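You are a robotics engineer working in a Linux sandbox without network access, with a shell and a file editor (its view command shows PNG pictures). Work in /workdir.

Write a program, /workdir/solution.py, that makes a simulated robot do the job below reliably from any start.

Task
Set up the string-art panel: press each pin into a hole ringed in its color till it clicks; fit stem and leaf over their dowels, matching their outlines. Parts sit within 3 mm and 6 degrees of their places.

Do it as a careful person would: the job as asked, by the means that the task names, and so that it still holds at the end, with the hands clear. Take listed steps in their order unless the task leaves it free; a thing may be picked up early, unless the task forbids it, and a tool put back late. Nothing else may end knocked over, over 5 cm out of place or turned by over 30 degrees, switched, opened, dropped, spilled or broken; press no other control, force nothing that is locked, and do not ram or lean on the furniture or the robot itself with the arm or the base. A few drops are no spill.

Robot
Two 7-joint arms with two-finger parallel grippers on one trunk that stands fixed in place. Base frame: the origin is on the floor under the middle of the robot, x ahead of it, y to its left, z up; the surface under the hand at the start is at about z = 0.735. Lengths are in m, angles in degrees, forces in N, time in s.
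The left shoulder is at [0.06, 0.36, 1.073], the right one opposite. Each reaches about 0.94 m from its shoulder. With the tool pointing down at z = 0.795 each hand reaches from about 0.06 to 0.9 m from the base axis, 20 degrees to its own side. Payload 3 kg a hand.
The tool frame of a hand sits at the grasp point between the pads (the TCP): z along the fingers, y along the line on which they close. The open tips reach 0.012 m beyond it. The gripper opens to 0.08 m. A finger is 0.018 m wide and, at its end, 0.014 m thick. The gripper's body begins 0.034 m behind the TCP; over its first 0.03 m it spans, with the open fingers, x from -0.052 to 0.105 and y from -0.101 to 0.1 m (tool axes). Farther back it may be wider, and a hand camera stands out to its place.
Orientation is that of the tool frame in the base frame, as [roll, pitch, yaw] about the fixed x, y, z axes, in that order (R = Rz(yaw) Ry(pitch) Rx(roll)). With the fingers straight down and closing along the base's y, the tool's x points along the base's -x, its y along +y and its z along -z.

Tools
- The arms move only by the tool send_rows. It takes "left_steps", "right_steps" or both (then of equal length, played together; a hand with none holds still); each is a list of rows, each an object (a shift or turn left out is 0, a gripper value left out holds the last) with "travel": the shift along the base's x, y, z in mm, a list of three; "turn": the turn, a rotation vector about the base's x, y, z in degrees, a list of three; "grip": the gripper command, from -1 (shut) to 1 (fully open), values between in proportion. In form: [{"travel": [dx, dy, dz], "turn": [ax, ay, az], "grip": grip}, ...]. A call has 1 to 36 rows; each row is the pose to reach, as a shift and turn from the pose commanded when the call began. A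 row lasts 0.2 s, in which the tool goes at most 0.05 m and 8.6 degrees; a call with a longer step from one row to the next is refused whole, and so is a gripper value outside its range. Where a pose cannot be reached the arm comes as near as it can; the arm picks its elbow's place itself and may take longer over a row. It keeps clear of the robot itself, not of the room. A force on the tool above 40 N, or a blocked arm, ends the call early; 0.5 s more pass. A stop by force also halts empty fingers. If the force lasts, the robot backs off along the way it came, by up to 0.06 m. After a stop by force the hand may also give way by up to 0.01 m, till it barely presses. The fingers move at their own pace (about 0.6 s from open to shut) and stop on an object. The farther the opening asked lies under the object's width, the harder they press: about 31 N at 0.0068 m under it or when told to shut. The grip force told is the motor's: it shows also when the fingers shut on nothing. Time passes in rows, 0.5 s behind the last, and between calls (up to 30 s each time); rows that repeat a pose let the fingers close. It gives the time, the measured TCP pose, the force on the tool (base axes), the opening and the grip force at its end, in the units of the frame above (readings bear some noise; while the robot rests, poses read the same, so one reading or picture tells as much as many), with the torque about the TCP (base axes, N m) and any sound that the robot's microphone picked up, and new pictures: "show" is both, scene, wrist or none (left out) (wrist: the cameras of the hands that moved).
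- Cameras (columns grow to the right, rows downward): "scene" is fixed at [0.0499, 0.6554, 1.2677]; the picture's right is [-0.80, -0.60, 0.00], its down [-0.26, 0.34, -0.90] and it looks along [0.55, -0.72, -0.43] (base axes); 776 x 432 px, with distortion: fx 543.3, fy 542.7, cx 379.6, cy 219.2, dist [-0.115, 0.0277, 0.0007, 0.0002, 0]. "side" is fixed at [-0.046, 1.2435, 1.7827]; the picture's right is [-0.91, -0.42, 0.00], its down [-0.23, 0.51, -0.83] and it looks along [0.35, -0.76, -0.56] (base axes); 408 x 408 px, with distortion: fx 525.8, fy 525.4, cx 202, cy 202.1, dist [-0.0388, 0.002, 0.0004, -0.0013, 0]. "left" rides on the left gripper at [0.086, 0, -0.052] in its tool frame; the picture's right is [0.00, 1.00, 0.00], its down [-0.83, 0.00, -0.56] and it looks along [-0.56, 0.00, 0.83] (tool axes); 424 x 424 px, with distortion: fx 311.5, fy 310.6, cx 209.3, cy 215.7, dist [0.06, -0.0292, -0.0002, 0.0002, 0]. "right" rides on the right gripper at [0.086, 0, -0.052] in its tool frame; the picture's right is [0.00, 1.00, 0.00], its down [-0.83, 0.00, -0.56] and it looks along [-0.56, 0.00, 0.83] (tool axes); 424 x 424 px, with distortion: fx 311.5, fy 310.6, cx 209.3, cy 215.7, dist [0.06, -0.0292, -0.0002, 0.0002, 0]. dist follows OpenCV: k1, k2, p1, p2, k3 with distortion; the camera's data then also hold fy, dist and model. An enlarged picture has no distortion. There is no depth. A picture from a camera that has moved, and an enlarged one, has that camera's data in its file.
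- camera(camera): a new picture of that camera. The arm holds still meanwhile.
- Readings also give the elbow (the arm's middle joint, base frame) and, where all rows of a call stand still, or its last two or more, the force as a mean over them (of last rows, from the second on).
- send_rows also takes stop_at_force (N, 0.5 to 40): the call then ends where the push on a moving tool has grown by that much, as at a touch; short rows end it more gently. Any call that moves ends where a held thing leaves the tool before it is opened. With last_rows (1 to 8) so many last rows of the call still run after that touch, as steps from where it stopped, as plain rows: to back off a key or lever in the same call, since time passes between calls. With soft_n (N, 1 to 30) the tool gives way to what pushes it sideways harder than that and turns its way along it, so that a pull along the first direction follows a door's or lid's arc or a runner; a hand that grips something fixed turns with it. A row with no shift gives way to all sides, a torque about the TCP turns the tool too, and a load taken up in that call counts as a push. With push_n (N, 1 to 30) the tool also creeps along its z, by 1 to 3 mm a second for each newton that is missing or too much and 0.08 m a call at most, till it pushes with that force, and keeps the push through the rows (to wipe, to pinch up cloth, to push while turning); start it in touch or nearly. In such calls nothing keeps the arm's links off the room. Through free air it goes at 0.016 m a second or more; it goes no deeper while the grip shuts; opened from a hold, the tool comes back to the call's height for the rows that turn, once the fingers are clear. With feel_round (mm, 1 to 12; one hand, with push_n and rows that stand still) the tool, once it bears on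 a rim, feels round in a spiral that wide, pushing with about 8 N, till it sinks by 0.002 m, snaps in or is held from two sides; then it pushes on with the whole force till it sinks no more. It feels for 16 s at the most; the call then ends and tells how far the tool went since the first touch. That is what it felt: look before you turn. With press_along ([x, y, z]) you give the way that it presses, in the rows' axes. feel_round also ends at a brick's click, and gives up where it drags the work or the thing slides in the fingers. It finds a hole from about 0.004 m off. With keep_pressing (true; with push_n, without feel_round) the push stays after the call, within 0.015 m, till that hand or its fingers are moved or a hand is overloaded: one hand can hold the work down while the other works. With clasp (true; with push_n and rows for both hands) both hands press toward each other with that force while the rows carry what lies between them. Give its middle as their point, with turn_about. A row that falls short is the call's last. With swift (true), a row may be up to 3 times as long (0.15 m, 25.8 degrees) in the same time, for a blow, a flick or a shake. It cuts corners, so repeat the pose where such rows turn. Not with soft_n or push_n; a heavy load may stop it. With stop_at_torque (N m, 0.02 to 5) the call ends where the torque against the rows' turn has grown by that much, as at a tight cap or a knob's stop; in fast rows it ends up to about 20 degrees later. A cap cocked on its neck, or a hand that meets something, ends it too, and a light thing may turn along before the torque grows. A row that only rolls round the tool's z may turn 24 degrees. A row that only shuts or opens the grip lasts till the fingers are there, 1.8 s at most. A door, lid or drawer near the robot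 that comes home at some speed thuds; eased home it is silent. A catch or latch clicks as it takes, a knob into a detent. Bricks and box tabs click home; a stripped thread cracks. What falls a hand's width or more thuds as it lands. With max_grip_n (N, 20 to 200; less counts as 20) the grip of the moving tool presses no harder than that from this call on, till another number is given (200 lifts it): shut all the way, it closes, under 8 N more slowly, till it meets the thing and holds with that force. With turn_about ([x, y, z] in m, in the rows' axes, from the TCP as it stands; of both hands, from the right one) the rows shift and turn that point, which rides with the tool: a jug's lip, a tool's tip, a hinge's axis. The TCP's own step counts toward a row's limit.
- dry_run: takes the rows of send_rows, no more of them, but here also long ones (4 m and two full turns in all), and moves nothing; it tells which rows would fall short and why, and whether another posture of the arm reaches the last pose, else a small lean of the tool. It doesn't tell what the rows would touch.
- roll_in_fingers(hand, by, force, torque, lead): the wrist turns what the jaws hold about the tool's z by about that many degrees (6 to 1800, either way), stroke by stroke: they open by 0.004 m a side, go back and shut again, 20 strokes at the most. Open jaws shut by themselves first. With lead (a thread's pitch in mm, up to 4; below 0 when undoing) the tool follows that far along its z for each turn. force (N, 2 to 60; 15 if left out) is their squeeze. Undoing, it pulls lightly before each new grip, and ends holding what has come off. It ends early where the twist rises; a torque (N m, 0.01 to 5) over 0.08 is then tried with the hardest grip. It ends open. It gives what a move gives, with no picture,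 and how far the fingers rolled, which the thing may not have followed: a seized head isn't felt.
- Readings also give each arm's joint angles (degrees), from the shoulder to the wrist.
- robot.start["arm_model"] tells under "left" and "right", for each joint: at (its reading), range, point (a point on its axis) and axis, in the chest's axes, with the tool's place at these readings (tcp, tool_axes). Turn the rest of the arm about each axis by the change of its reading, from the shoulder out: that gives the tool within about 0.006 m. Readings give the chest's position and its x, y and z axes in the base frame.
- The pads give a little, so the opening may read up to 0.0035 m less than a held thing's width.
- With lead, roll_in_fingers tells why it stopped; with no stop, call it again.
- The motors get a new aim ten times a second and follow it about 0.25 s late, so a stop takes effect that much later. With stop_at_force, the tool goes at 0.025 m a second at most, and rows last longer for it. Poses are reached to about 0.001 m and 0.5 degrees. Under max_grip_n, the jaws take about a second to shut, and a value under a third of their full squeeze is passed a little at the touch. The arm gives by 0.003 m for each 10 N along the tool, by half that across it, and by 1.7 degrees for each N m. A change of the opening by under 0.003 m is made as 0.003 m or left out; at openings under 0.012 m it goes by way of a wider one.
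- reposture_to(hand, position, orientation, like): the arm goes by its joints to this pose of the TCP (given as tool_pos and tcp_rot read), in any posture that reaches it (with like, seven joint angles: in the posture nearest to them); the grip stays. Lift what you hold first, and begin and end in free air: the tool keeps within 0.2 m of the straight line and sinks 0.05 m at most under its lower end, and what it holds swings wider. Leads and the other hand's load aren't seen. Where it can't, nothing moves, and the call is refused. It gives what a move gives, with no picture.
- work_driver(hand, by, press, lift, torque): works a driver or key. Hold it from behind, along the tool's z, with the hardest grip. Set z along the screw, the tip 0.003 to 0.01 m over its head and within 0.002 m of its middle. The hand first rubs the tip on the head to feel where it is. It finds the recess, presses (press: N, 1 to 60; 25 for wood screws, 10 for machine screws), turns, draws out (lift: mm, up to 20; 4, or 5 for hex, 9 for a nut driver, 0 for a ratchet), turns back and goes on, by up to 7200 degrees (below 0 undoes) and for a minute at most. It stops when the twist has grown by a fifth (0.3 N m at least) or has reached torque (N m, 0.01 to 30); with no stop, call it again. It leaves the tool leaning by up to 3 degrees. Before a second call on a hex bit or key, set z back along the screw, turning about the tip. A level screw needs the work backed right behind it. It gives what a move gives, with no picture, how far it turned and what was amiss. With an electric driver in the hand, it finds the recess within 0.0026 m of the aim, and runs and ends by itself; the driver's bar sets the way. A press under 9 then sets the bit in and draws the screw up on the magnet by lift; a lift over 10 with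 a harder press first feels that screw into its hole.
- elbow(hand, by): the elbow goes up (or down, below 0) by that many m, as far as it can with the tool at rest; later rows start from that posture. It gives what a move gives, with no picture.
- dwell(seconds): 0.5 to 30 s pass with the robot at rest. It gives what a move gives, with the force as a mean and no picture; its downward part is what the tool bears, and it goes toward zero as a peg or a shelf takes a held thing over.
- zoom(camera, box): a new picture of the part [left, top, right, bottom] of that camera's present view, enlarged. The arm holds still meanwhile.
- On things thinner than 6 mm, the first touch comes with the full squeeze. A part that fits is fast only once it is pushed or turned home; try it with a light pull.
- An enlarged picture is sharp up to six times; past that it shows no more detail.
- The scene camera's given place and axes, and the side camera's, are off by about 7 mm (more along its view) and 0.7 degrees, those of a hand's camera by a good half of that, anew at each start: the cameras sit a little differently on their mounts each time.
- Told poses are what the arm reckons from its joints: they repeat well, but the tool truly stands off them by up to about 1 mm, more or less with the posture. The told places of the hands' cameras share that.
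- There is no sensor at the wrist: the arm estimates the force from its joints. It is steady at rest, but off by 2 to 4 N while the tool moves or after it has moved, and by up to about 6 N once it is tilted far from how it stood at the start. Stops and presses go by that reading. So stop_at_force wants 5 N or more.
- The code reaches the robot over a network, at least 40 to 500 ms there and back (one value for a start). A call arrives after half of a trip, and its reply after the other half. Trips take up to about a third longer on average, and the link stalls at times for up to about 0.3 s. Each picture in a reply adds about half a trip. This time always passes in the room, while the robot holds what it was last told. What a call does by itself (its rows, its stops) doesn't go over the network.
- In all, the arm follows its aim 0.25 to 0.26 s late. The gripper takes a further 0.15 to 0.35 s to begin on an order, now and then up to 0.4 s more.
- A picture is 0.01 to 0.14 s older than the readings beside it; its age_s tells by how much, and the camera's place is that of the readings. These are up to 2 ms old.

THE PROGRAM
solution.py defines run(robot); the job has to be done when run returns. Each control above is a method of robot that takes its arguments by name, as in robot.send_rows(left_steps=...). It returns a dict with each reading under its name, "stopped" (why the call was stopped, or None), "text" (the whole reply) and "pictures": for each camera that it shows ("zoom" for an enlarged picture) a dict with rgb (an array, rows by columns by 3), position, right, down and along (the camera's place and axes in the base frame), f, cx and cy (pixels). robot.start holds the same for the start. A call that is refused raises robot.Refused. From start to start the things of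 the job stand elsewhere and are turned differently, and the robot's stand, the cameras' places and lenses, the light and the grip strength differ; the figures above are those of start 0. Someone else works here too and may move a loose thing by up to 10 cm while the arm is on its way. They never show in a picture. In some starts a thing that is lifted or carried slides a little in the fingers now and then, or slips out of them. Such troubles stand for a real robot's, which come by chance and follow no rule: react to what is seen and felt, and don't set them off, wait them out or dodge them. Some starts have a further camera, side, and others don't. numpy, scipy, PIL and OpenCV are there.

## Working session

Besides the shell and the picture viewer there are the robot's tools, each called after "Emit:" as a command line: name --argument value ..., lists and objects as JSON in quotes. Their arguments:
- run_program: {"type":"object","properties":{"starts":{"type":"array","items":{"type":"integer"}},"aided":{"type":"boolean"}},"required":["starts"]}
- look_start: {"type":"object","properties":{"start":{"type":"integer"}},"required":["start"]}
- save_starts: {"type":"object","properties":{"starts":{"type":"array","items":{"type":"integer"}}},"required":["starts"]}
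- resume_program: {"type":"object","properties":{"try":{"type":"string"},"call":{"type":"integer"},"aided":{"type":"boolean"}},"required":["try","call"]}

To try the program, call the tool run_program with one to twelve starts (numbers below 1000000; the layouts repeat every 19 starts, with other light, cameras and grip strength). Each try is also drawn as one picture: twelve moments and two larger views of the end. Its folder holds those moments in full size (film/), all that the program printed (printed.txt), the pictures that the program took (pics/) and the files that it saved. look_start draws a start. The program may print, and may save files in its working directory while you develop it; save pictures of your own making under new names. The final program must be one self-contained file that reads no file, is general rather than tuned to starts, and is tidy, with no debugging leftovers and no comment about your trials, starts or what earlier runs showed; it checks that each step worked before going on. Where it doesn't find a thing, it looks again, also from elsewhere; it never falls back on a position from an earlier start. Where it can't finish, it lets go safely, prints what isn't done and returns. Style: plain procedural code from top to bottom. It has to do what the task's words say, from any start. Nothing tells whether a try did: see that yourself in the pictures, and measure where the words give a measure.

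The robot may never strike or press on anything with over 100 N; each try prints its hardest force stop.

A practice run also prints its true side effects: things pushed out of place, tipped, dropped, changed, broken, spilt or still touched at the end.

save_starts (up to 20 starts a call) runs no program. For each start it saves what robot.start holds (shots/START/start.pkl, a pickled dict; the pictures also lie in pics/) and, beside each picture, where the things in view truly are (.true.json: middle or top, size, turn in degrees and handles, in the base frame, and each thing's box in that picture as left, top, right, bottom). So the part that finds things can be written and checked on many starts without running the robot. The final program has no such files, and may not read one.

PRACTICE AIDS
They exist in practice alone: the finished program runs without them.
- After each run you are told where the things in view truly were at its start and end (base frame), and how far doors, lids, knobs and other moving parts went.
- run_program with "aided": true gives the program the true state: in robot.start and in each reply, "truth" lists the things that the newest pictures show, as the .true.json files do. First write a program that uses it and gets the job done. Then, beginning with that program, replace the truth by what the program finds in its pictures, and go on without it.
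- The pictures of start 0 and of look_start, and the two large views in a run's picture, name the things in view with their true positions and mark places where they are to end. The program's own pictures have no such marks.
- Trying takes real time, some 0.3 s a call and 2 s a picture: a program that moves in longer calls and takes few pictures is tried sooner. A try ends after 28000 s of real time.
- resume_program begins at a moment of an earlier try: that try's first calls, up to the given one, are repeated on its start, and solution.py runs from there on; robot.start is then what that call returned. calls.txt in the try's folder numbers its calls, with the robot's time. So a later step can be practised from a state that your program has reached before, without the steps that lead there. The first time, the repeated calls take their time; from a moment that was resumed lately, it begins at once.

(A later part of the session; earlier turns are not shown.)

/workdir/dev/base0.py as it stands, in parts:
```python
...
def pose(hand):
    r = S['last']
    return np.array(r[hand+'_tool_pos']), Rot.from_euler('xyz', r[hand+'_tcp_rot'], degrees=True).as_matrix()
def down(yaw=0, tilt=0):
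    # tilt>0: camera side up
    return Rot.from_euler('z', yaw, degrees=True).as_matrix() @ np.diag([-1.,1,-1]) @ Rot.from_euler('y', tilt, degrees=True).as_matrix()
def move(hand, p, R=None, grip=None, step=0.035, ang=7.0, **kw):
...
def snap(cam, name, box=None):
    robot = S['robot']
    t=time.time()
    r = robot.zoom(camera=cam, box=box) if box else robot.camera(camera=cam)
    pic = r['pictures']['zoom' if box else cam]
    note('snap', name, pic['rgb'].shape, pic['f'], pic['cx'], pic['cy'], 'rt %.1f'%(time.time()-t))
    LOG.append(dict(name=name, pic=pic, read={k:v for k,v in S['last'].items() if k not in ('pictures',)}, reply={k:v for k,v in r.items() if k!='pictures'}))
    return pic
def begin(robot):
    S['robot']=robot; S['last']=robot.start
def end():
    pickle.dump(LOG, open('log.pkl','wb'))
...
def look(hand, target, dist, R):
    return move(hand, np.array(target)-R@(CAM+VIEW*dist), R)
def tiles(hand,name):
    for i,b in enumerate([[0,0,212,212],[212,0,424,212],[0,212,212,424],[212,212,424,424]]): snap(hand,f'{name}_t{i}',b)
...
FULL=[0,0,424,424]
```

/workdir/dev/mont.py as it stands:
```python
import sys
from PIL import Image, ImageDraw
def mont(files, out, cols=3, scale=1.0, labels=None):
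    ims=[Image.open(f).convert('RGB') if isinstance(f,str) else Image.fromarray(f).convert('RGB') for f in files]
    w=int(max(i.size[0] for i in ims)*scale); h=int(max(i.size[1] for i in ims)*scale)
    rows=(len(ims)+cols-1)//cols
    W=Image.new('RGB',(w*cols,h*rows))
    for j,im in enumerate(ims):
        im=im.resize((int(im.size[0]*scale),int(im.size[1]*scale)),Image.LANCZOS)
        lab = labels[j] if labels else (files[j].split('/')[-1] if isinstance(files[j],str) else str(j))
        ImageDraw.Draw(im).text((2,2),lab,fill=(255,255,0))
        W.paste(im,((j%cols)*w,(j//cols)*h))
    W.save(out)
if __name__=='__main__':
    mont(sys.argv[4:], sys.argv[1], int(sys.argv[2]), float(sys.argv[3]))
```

```bash
cd /workdir/runs/003_start0 && grep -v snap notes.txt | cut -c1-190; cd /workdir/dev; python3 -c "
import pickle
from mont import mont
L={e['name']:e for e in pickle.load(open('../runs/003_start0/log.pkl','rb'))}
n=['side','side2','back','back2','back3','fing0.08_l','fing0.08_r','fing0.04','fing0.04_l','fing0.0','cal_right_6','cal_left_7']
mont([L[k]['pic']['rgb'] for k in n],'/tmp/a.png',4,1,n)"
```

```text
move left [0.45 0.42 1.05] err [-0.8  0.4  0.4] [-0.  -0.1 -0. ] None clock 2.4 F [-0.8, -0.5, -2.7] q [-3.0, -25.8, -5.5, 148.1, -2.8, 57.5, -6.6] rt 1.1
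move right [ 0.5894 -0.09    0.9218] err [-0.5 -0.3 -0.3] [-0.08 -0.1  -0.04] None clock 4.4 F [-0.2, -0.6, -0.2] q [14.1, 37.4, 11.1, 85.7, 6.8, 88.6, 22.8] rt 0.9
move right [ 0.5212 -0.09    0.9249] err [-0.1  0.3  0.6] [0.3  0.   0.05] None clock 6.9 F [0.3, 1.4, 0.3] q [17.6, 13.4, 11.7, 122.9, 3.1, 52.5, 27.1] rt 0.8
move right [ 0.5216 -0.09    0.8764] err [ 0.6 -0.2 -0.5] [-0.4 -0.   0.1] None clock 8.9 F [0.9, 0.0, -1.0] q [20.5, 15.9, 9.6, 130.3, -5.3, 34.3, 34.0] rt 0.6
move right [ 0.5669 -0.09    0.8592] err [ 0.4  0.  -0.1] [-0.09  0.1  -0.07] None clock 11.2 F [0.2, 0.8, 1.4] q [15.4, 30.9, 11.3, 106.3, 3.2, 61.5, 24.1] rt 0.7
move right [ 0.5544 -0.0836  0.898 ] err [-1.2  0.2  0.6] [ 0.48  0.05 -0.04] None clock 14.3 F [-0.6, -0.6, 0.2] q [16.5, 26.7, 15.6, 106.6, -12.0, 67.5, -6.8] rt 1.1
move right [ 0.548  -0.0809  0.898 ] err [ 0.4  0.1 -0.2] [-0.2  -0.09  0.03] None clock 17.3 F [0.1, -1.2, 1.7] q [16.3, 22.9, 19.0, 114.3, -28.0, 59.2, -37.6] rt 0.9
move right [ 0.548  -0.1276  0.8929] err [-0.2 -0.1 -0.3] [ 0.2 -0.1 -0.2] None clock 19.6 F [0.9, -0.4, 1.5] q [2.0, 15.5, 23.2, 129.2, -9.9, 36.8, -57.4] rt 0.8
move right [ 0.5214 -0.1166  0.8929] err [ 0.4 -0.4  0.3] [ 0.    0.14 -0.1 ] None clock 22.7 F [0.6, 1.1, 0.9] q [9.1, 12.3, 18.3, 132.9, -6.5, 35.6, -12.6] rt 0.9
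move right [ 0.5544 -0.0964  0.898 ] err [ 0.3  0.8 -0.2] [-0.13  0.27  0.2 ] None clock 27.1 F [0.4, 0.8, -1.0] q [12.5, 20.2, 11.6, 118.6, 18.9, 50.9, 55.4] rt 1.4
move right [ 0.548  -0.0991  0.898 ] err [-0.7 -0.5  0.5] [-0.   -0.19 -0.27] None clock 30.2 F [0.1, -0.3, 0.2] q [16.6, 13.8, 9.6, 131.3, 32.5, 29.9, 88.3] rt 0.9
move right [ 0.548  -0.0524  0.8929] err [ 0.2  0.3 -0.2] [0.3 0.  0.4] None clock 32.5 F [0.2, 0.2, 0.5] q [41.9, 19.5, -9.8, 121.5, 5.5, 39.3, 117.9] rt 0.6
move right [ 0.5214 -0.0634  0.8929] err [ 0.3 -0.3 -0.1] [-0.07 -0.21 -0.3 ] None clock 35.6 F [1.5, 0.4, 0.0] q [36.2, 15.3, -3.5, 127.6, 1.3, 37.0, 77.1] rt 0.8
move right [ 0.6097 -0.04    0.8318] err [-0.1  0.3 -0.4] [-0.08  0.    0.06] None clock 39.1 F [-0.3, -1.0, 0.8] q [20.5, 52.8, 7.7, 72.3, 8.5, 86.0, 23.9] rt 1.1
grip right 0.08 0.0799 0.1 None 40.1
grip right 0.04 0.04 0.0 None 42.0
grip right 0.0 0.0 24.2 None 43.9
grip right 0.08 0.0799 0.0 None 46.3
move right [ 0.45 -0.42  1.05] err [-0.4  0.4  0.1] [0.1 0.1 0.3] None clock 49.9 F [-0.8, -0.4, 1.5] q [0.5, -25.8, -8.9, 147.9, -4.5, 57.8, -5.4] rt 1.4
move left [ 0.5212 -0.09    0.9249] err [0.1 0.5 0.2] [-0.1  -0.    0.12] None clock 54.0 F [-0.3, 0.7, -1.5] q [25.5, 31.0, 19.8, 97.8, -3.6, 60.0, 45.4] rt 1.8
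move left [ 0.5216 -0.09    0.8764] err [ 0.5 -0.3  0.2] [0.4 0.1 0.2] None clock 56.1 F [-0.3, -0.4, -2.0] q [29.9, 31.7, 15.7, 105.1, -11.9, 45.1, 52.1] rt 0.5
move left [ 0.5669 -0.09    0.8592] err [-0.7  0.3 -0.7] [-0.38 -0.2  -0.26] None clock 58.4 F [-1.6, 2.3, -0.9] q [24.2, 47.9, 19.4, 79.3, -1.7, 70.0, 39.9] rt 0.7
move left [ 0.5544 -0.0836  0.898 ] err [ 0.1 -0.2  0.7] [ 0.07 -0.07  0.1 ] None clock 61.5 F [-1.5, 0.9, -2.1] q [23.6, 34.2, 16.4, 98.1, 13.6, 52.2, 73.9] rt 0.8
move left [ 0.5214 -0.1166  0.8929] err [-0.2  0.   0.4] [-0.14  0.28  0.3 ] None clock 63.7 F [-0.8, -0.7, -2.0] q [39.2, 32.0, 7.4, 100.6, -4.9, 47.8, 94.2] rt 0.5
move left [ 0.5544 -0.0964  0.898 ] err [-0.  -0.4 -1. ] [-0.   0.  -0.2] None clock 68.2 F [-1.1, -0.2, -1.5] q [28.8, 48.0, 20.9, 72.3, -15.2, 82.7, 5.4] rt 1.3
move left [ 0.548  -0.0991  0.898 ] err [0.1 0.2 0.3] [ 0.    0.38 -0.16] None clock 71.3 F [0.4, 0.2, -0.6] q [29.0, 43.8, 24.1, 81.0, -30.0, 76.6, -29.1] rt 0.9
move left [ 0.548  -0.0524  0.8929] err [ 0.2 -0.2 -0.3] [ 0.2 -0.2  0.1] None clock 73.5 F [-0.5, 1.2, -2.3] q [10.7, 32.6, 32.3, 106.2, -23.3, 47.7, -35.0] rt 0.6
move left [ 0.5214 -0.0634  0.8929] err [ 0.1 -0.2  0.4] [-0.35 -0.21  0.1 ] None clock 76.6 F [1.2, 0.1, -0.3] q [18.9, 28.5, 25.2, 110.1, -16.5, 44.6, 8.3] rt 0.8
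move left [0.5  0.25 1.05] err [-0.1  0.8  0.4] [ 0.1 -0.1 -0.1] None clock 80.6 F [-0.7, 1.3, -1.5] q [-4.2, -15.6, 17.5, 138.2, 5.4, 56.7, -80.3] rt 1.2
move right [ 0.5 -0.2  1. ] err [-0.8  0.  -0.7] [-0.1 -0.2 -0.1] None clock 82.8 F [0.5, -0.8, 1.2] q [11.9, -8.4, 8.1, 139.6, 1.4, 48.6, 19.1] rt 1.0
move left [0.5    0.1587 1.1207] err [ 0.3 -0.6  0.2] [ 0.1   0.22 -0.03] None clock 85.5 F [-0.3, 0.7, -3.4] q [6.8, -15.6, 1.0, 137.5, 63.3, 67.3, -113.8] rt 0.9
move right [ 0.5 -0.2  1. ] err [ 0.4 -0.1 -0.2] [0.1 0.1 0.1] None clock 89.2 F [0.9, 0.6, -1.1] q [18.0, -8.1, 1.9, 139.2, 0.5, 48.9, -70.5] rt 1.3
```

View /tmp/a.png

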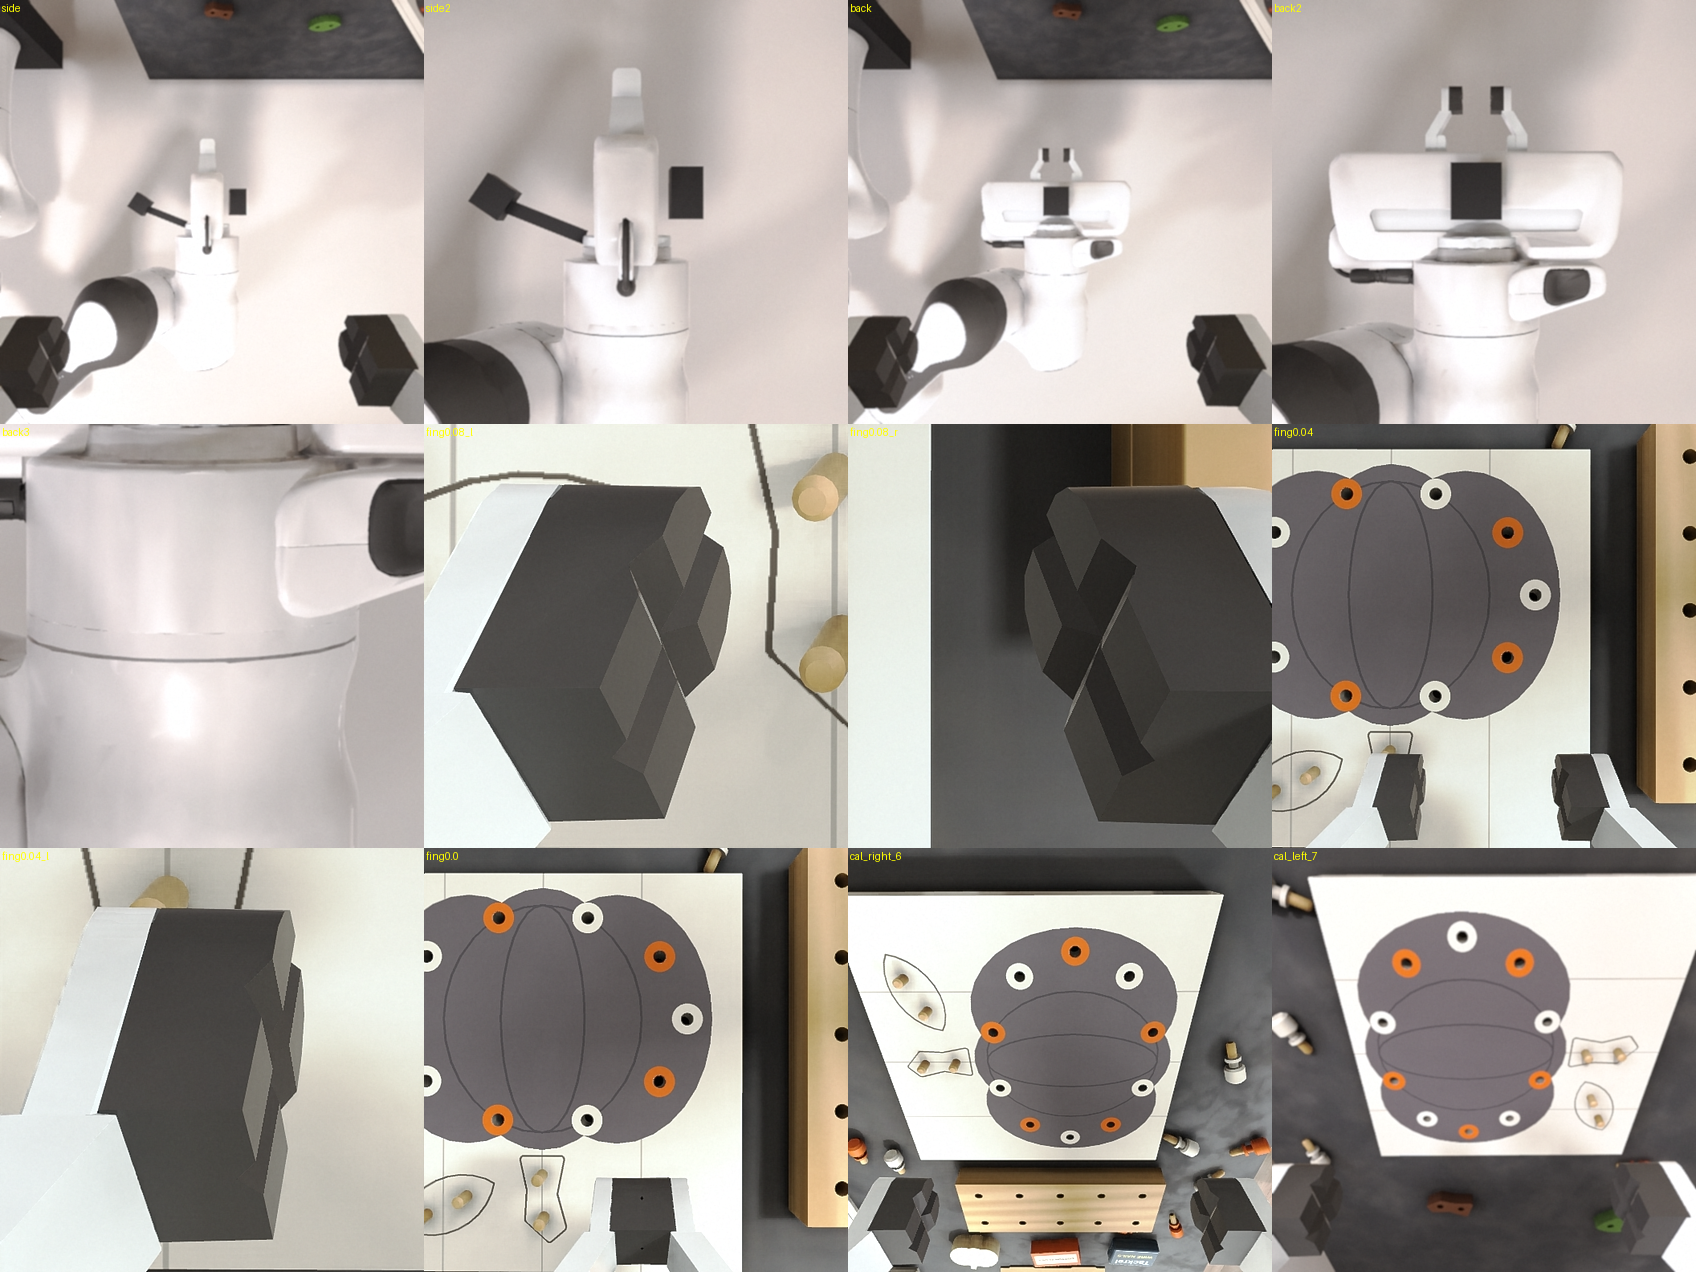

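```bash
cd /workdir/dev && cat > util.py <<'EOF'
import numpy as np, pickle, cv2
from scipy.spatial.transform import Rotation as Rot
from scipy.optimize import least_squares
from scipy import ndimage as ndi
np.set_printoptions(precision=4, suppress=True, linewidth=200)
def load(p): return {e['name']:e for e in pickle.load(open(p,'rb'))}
def camR(p):
    M=np.column_stack([p['right'],p['down'],p['along']]); u,s,v=np.linalg.svd(M); return u@v
def tool(e,h): return np.array(e['read'][h+'_tool_pos']), Rot.from_euler('xyz',e['read'][h+'_tcp_rot'],degrees=True).as_matrix()
def ray(p,u,v): return camR(p)@np.array([(u-p['cx'])/p['f'],(v-p['cy'])/p['f'],1])
EOF
cat > t1.py <<'EOF'
from util import *
L=load('../runs/003_start0/log.pkl')
def m(name,pts):
    e=L[name]; p=e['pic']; t,R=tool(e,'right')
    for lab,u,v,dy in pts:
        r=ray(p,u,v); s=(t[1]+dy-p['position'][1])/r[1]; print(name,lab,(R.T@(p['position']+s*r-t)*1000).round(1))
m('side2',[('tipL',612-424,68,.05),('tipR',641-424,68,.05),('bodyL',595-424,140,.1),('bodyR',658-424,140,.1),('camtop',489-424,173,.012),('camL',468-424,203,.012),('camR',521-424,193,.012),('camB',498-424,222,.012),('blk1',669-424,167,.016),('blk2',703-424,218,.016),('l7',564-424,262,0),('l7r',689-424,262,0),('fbase',607-424,132,.06),('fbase',645-424,132,.06)])
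m('back2',[('tipO',1441-1272,87,0),('tipI',1463-1272,87,0),('tipI2',1490-1272,87,0),('tipO2',1511-1272,87,0),('padend',1463-1272,114,0),('knee',1439-1272,112,0),('knee2',1425-1272,140,0),('body',1336-1272,153,.02),('body2',1612-1272,152,.02),('bodyw',1624-1272,165,0),('bodyw',1328-1272,165,0),('blk',1451-1272,163,.052),('blk',1502-1272,218,.052)])
for h in ('right','left'):
  for k in (0,1,5,7):
    e=L[f'cal_{h}_{k}']; t,R=tool(e,h); p=e['pic']
    print(h,k,R.T@(p['position']-t)*1000, Rot.from_matrix(R.T@camR(p)).as_euler('zyx',degrees=True))
print([(L[f'cal_right_0{s}']['pic']['f'],L[f'cal_right_0{s}']['pic']['cx'],L[f'cal_right_0{s}']['pic']['cy']) for s in ('','_t0','_t1','_t2','_t3')], {k:v for k,v in L['cal_right_0_t0']['pic'].items() if k!='rgb'})
EOF
python3 t1.py
cat > t2.py <<'EOF'
from util import *
L=load('../runs/003_start0/log.pkl')
# ring centres by the dark hole, then bundle
ang=np.radians(np.arange(10)*36)
H0=np.column_stack([0.568-0.028+0.055*np.sin(ang),-0.09-0.075*np.cos(ang),np.full(10,0.763)])
def proj(p,X,dc=np.zeros(7)):
    R=camR(p); c=p['position']+R@dc[:3]; R=R@Rot.from_rotvec(dc[3:6]).as_matrix()
    q=(X-c)@R; f=p['f']*(1+dc[6]); return np.stack([q[...,0]/q[...,2]*f+p['cx'],q[...,1]/q[...,2]*f+p['cy']],-1)
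def ringfit(p,X,orange):
    # rectify, find ring edges
    X=X.copy()
    for it in range(3):
        g=np.arange(-70,71)*0.0002
        G=np.stack(np.meshgrid(g,g,indexing='ij')+(np.zeros((141,141)),),-1)+X
        uv=proj(p,G).astype(np.float32)
        if it>0 and (uv[25:-25,25:-25].min()<0 or uv[25:-25,25:-25].max()>423): return None
        im=cv2.remap(p['rgb'],uv[...,0],uv[...,1],cv2.INTER_LINEAR).astype(np.float32)
        ch=im[...,0]-im[...,2] if orange else im.mean(2)
        if it==0:
            r=np.hypot(*np.meshgrid(g[30:-30],g[30:-30])); T=((r>0.0035)&(r<0.008)).astype(np.float32)
            s=cv2.matchTemplate(ch,T,cv2.TM_CCOEFF_NORMED); i,j=np.unravel_index(s.argmax(),s.shape)
            if s.max()<0.6: return None
            X[:2]+=(np.array([i,j])-30)*0.0002; continue
        a=np.radians(np.arange(0,360,5)); rr=np.arange(30,50,0.25)
        pr=ndi.map_coordinates(ndi.gaussian_filter(ch,2),[70+np.cos(a)[:,None]*rr,70+np.sin(a)[:,None]*rr],order=3)
        d=-np.gradient(pr,axis=1); w=np.clip(d-0.5*d.max(1,keepdims=True),0,None); r=(w*rr).sum(1)/(w.sum(1)+1e-9)
        ok=d.max(1)>0.6*np.median(d.max(1))
        s=least_squares(lambda q:(r-q[2]-q[0]*np.cos(a)-q[1]*np.sin(a))[ok],[0,0,40],loss='cauchy',f_scale=0.5).x
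        X[:2]+=s[:2]*0.0002
    return proj(p,X),s[2]*0.2
for mode in ('full','tiles'):
 for h,n in (('right',12),('left',9)):
    obs=[]
    for k in range(n):
        for s in ([''] if mode=='full' else ['_t0','_t1','_t2','_t3']):
            p=L[f'cal_{h}_{k}{s}']['pic']
            for i in range(10):
                o=ringfit(p,H0[i],i%2==0)
                if o is not None: obs.append((p,i,o[0],o[1],k))
    def res(q,off=0):
        H=H0.copy(); H[:,:2]+=q[8:].reshape(10,2); H[:,2]+=q[7]
        return np.concatenate([(proj(p,H[i],q[:7])-uv)*317/p['f'] for p,i,uv,r,k in obs])
    s=least_squares(res,np.zeros(28),loss='soft_l1',x_scale=0.001)
    r=res(s.x).reshape(-1,2)
    print(mode,h,len(obs),'r',np.median([o[3] for o in obs]),'t',s.x[:3]*1000,'rot',np.degrees(s.x[3:6]),'f',s.x[6],'dz',s.x[7]*1000,'rms',r.std())
    print(((H0[:,:2]+s.x[8:].reshape(10,2)-[0.568,-0.09])*1000).round(2).T)
    print([r[[o[4]==k for o in obs]].mean(0).round(2).tolist() for k in range(n)])
EOF
python3 t2.py
```

```text
side2 tipL [14.  50.  16.2]
side2 tipR [-4.6 50.  16.3]
side2 bodyL [ 21.6  99.9 -36.3]
side2 bodyR [-13.7 100.  -36. ]
side2 camtop [101.   11.7 -49. ]
side2 camL [115.6  11.7 -70.2]
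side2 camR [ 78.5  11.8 -62.9]
side2 camB [ 94.5  11.7 -83.4]
side2 blk1 [-25.1  16.  -44.2]
side2 blk2 [-49.   15.9 -79.4]
side2 l7 [  49.2   -0.3 -112. ]
side2 l7r [ -41.    -0.1 -111.2]
side2 fbase [ 16.5  59.9 -26.2]
side2 fbase [ -7.2  60.  -26.1]
back2 tipO [-0.  30.1 14.8]
back2 tipI [ 0.  14.2 14.8]
back2 tipI2 [ 0.  -5.2 14.8]
back2 tipO2 [  0.1 -20.4  14.9]
back2 padend [-0.  14.1 -4.6]
back2 knee [-0.1 31.4 -3.3]
back2 knee2 [ -0.1  41.5 -23.4]
back2 body [-20.2 101.  -35. ]
back2 body2 [-19.9 -89.1 -33.8]
back2 bodyw [   0.1 -101.9  -41.1]
back2 bodyw [ -0.3 111.4 -41.6]
back2 blk [-52.1  20.2 -44.4]
back2 blk [-52.1 -12.4 -79.4]
right 0 [ 85.5874   0.336  -51.8843] [ 90.1437 -34.152    0.0591]
right 1 [ 85.8606   0.102  -51.5742] [ 90.077  -34.1613   0.0368]
right 5 [ 85.7865   0.3095 -51.869 ] [ 90.1669 -34.1931  -0.0088]
right 7 [ 85.6502  -0.059  -51.7508] [ 90.013  -34.2064   0.015 ]
left 0 [ 86.7593  -0.8587 -52.6326] [ 90.1306 -34.1553   0.1352]
left 1 [ 86.5985  -1.1277 -53.0581] [ 90.0621 -34.2469   0.1069]
left 5 [ 86.49    -0.9982 -53.0159] [ 90.0327 -34.2233   0.0633]
left 7 [ 86.6878  -1.064  -53.0018] [ 90.1494 -34.2559   0.0659]
[(317.2, 209.3, 215.4), (634.8, 418.2, 431.3), (634.8, -4.9, 431.3), (633.6, 417.8, 7.5), (633.6, -4.5, 7.5)] {'position': array([ 0.5467, -0.0899,  1.0124]), 'right': array([ 0.0029,  1.    , -0.0019]), 'down': array([ 1.    , -0.0029,  0.0048]), 'along': array([ 0.0048, -0.0019, -1.    ]), 'f': 634.8, 'cx': 418.2, 'cy': 431.3, 'age_s': 0.044}
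full right 120 r 7.874405016943743 t [-2.5594 -3.5582  2.6836] rot [ 0.3296  0.0167 -0.0995] f 0.00130974242527245 dz -10.159389660899604 rms 0.13790998132397772
[[-28.01   5.02  25.47  25.54   5.16 -27.85 -60.68 -81.11 -81.16 -60.8 ]
 [-76.5  -61.94 -23.95  23.09  61.15  75.79  61.2   23.19 -23.81 -61.85]]
[[-0.08, 0.08], [0.04, 0.06], [-0.11, -0.05], [-0.08, -0.03], [-0.15, 0.14], [-0.12, -0.11], [0.03, 0.16], [0.26, -0.16], [0.09, -0.26], [0.14, 0.14], [-0.15, 0.06], [0.15, -0.02]]
full left 49 r 8.04240310424182 t [ 2.9113  2.3774 11.1056] rot [0.1711 0.0365 0.4434] f 0.005278922573476396 dz -11.03519010508784 rms 0.03478113654559066
[[-28.51   4.45  24.94  25.17   5.04 -27.79 -60.55 -81.05 -81.27 -61.12]
 [-75.94 -61.55 -23.79  23.07  61.04  75.74  61.35  23.57 -23.27 -61.24]]
[[0.03, 0.01], [nan, nan], [0.01, -0.0], [0.0, -0.0], [nan, nan], [-0.06, 0.02], [0.03, -0.03], [nan, nan], [nan, nan]]
tiles right 105 r 7.88979353357168 t [-2.4002 -3.4661  2.5447] rot [ 0.3583 -0.0351 -0.0902] f 0.0011068066394651554 dz -9.965772073611998 rms 0.14820221802075356
[[-27.94   5.    25.46  25.53   5.18 -27.77 -60.66 -81.12 -81.2  -60.83]
 [-76.57 -61.96 -23.94  23.1   61.18  75.77  61.25  23.23 -23.79 -61.84]]
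[[-0.01, 0.09], [-0.0, 0.09], [-0.25, -0.1], [0.06, 0.08], [-0.14, 0.03], [-0.26, -0.07], [0.14, 0.1], [0.26, -0.08], [0.04, -0.26], [0.18, 0.07], [-0.14, 0.11], [0.05, 0.0]]
tiles left 46 r 8.115150575457328 t [ 2.6787  2.3344 10.3234] rot [0.1421 0.084  0.1124] f 0.007262000651285651 dz -10.340547859835745 rms 0.050536494479588676
[[-28.05   4.75  24.99  24.94   4.6  -28.28 -60.94 -81.17 -81.08 -60.72]
 [-75.9  -61.31 -23.46  23.33  61.14  75.64  61.06  23.22 -23.58 -61.4 ]]
[[-0.01, 0.0], [nan, nan], [-0.01, 0.0], [0.04, 0.01], [nan, nan], [-0.07, 0.05], [0.03, -0.05], [nan, nan], [nan, nan]]/workdir/dev/t2.py:47: RuntimeWarning: Mean of empty slice.
  print([r[[o[4]==k for o in obs]].mean(0).round(2).tolist() for k in range(n)])
numpy/_core/_methods.py:136: RuntimeWarning: invalid value encountered in divide
  ret = um.true_divide(
```

```bash
cd /workdir/dev && sed -i 's/0.055\*np.sin/0.056*np.sin/; s/0.075\*np.cos/0.076*np.cos/; s/0.763/0.753/' t2.py && python3 t2.py && cat > t3.py <<'EOF'
from util import *
from mont import mont
dc=np.array([-2.45e-3,-3.5e-3,2.5e-3,*np.radians([0.35,-0.02,-0.09]),0.001])
def proj(p,X):
    R=camR(p); c=p['position']+R@dc[:3]; R=R@Rot.from_rotvec(dc[3:6]).as_matrix()
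    q=(X-c)@R; f=p['f']*(1+dc[6]); return np.stack([q[...,0]/q[...,2]*f+p['cx'],q[...,1]/q[...,2]*f+p['cy']],-1)
def rect(p,c,yaw,half,n=700,grid=0.005):
    g=(np.arange(n)-n/2)*2*half/n; U,V=np.meshgrid(g,-g); a=np.radians(yaw)
    X=np.stack([c[0]+U*np.cos(a)-V*np.sin(a),c[1]+U*np.sin(a)+V*np.cos(a),np.full_like(U,c[2])],-1)
    uv=proj(p,X).astype(np.float32); im=cv2.remap(p['rgb'],uv[...,0],uv[...,1],cv2.INTER_CUBIC)
    o=im.copy()
    for k in range(-20,21):
        x=int(round(n/2+k*grid/(2*half)*n))
        if 0<=x<n: o[x,:]=o[:,x]=(0,0,255) if k else (255,0,0)
    return (im*0.6+o*0.4).astype(np.uint8)
L=load('../runs/002_start0/log.pkl')
mont([rect(L['a_half']['pic'],[0.568+0.065,-0.09-0.03,0.753],-90,0.05),rect(L['c_full']['pic'],[0.516,-0.284,0.747],75,0.035),rect(L['d_full']['pic'],[0.705,-0.32,0.747],12,0.035)],'/tmp/a.png',3,0.8)
EOF
python3 t3.py
```

```text
full right 113 r 8.279966752180284 t [-2.5559 -3.5926  2.694 ] rot [ 0.3223  0.0166 -0.082 ] f 0.001884089368843411 dz -0.1751865634753452 rms 0.1393192853637517
[[-28.03   4.97  25.44  25.52   5.17 -27.84 -60.64 -81.07 -81.13 -60.8 ]
 [-76.45 -61.91 -23.95  23.06  61.11  75.77  61.18  23.2  -23.78 -61.8 ]]
[[-0.08, 0.07], [0.04, 0.05], [-0.11, -0.06], [-0.08, -0.03], [-0.14, 0.14], [-0.12, -0.11], [0.04, 0.18], [0.26, -0.17], [0.09, -0.27], [0.13, 0.14], [-0.17, 0.1], [0.15, -0.02]]
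full left 89 r 8.506385896795306 t [3.1764 2.4482 9.807 ] rot [ 0.1177 -0.0148  0.5639] f 0.0029936830337312843 dz -0.016806690560431548 rms 0.11831926756067501
[[-28.69   4.42  25.08  25.43   5.28 -27.64 -60.57 -81.23 -81.55 -61.41]
 [-76.19 -61.82 -23.95  23.09  61.27  76.11  61.73  23.83 -23.18 -61.33]]
[[0.02, 0.19], [0.04, -0.14], [-0.11, 0.06], [-0.08, 0.03], [0.1, -0.13], [-0.1, -0.04], [-0.07, -0.12], [-0.06, 0.08], [0.25, 0.09]]
tiles right 100 r 8.283433489527518 t [-2.3819 -3.4866  2.5572] rot [ 0.3561 -0.0401 -0.0663] f 0.0019446929700140088 dz 0.01638105451907106 rms 0.15194232244518233
[[-28.02   4.94  25.4   25.49   5.19 -27.81 -60.61 -81.07 -81.16 -60.83]
 [-76.49 -61.92 -23.94  23.04  61.11  75.75  61.22  23.23 -23.75 -61.78]]
[[-0.0, 0.1], [-0.0, 0.09], [-0.26, -0.1], [0.06, 0.09], [-0.12, 0.03], [-0.24, -0.07], [0.17, 0.12], [0.28, -0.1], [0.03, -0.27], [0.18, 0.09], [-0.16, 0.14], [0.05, -0.0]]
tiles left 81 r 8.48758648941996 t [3.129  2.5027 9.8382] rot [ 0.1426 -0.0283  0.5877] f 0.003451597718569252 dz 0.07349413676667851 rms 0.13260207965328358
[[-28.69   4.38  25.05  25.43   5.31 -27.59 -60.49 -81.17 -81.49 -61.35]
 [-76.13 -61.77 -23.93  23.07  61.22  76.07  61.71  23.84 -23.14 -61.27]]
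[[-0.01, 0.14], [0.2, -0.1], [-0.2, 0.06], [-0.08, 0.03], [0.11, -0.17], [-0.05, 0.03], [0.05, -0.16], [-0.15, 0.09], [0.22, 0.1]]
```

View /tmp/a.png

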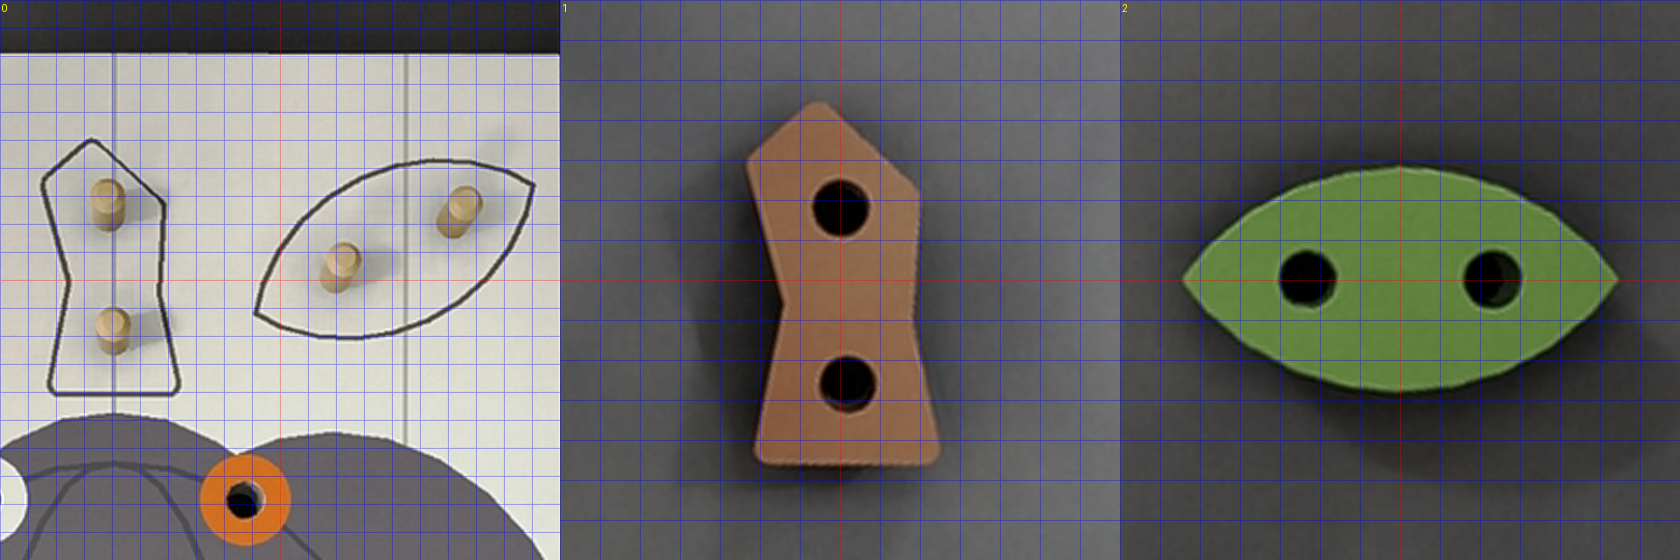

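```bash
cd /workdir && cat dev/base0.py > solution.py; cat >> solution.py <<'EOF'
def run(robot):
    begin(robot)
    P=[t for t in robot.start['truth'] if t['name']=='string-art panel'][0]['centre']
    P=np.array([P[0]-0.02,P[1],0.753])
    for h in ('left','right'):
        p,R=pose(h); move(h,[p[0]-0.03,p[1],1.04],R)
    k=0
    for x,tilt,yr,yl in [(0.46,34,-0.33,0.02),(0.66,15,-0.33,0.02),(0.66,15,-0.155,0.195),(0.46,34,-0.155,0.195)]:
        for h,y in ((('right',yr),('left',yl)) if k==0 else (('left',yl),('right',yr))):
            move(h,[x,y,1.03],down(0,tilt))
        for h in ('left','right'):
            snap(h,f'sv_{h}_{k}',FULL); tiles(h,f'sv_{h}_{k}')
        k+=1
    for h,o,s in (('right','left',1),('left','right',-1)):
        move(o,[0.45,0.42*s,1.05],down())
        for k,(yaw,tilt,d) in enumerate([(0,20,0.26),(0,0,0.19),(70*s,10,0.24),(-50*s,0,0.24)]):
            look(h,P,d,down(yaw,tilt)); snap(h,f'cal_{h}_{k}',FULL)
    end()
EOF
```

```text
(no output)
```

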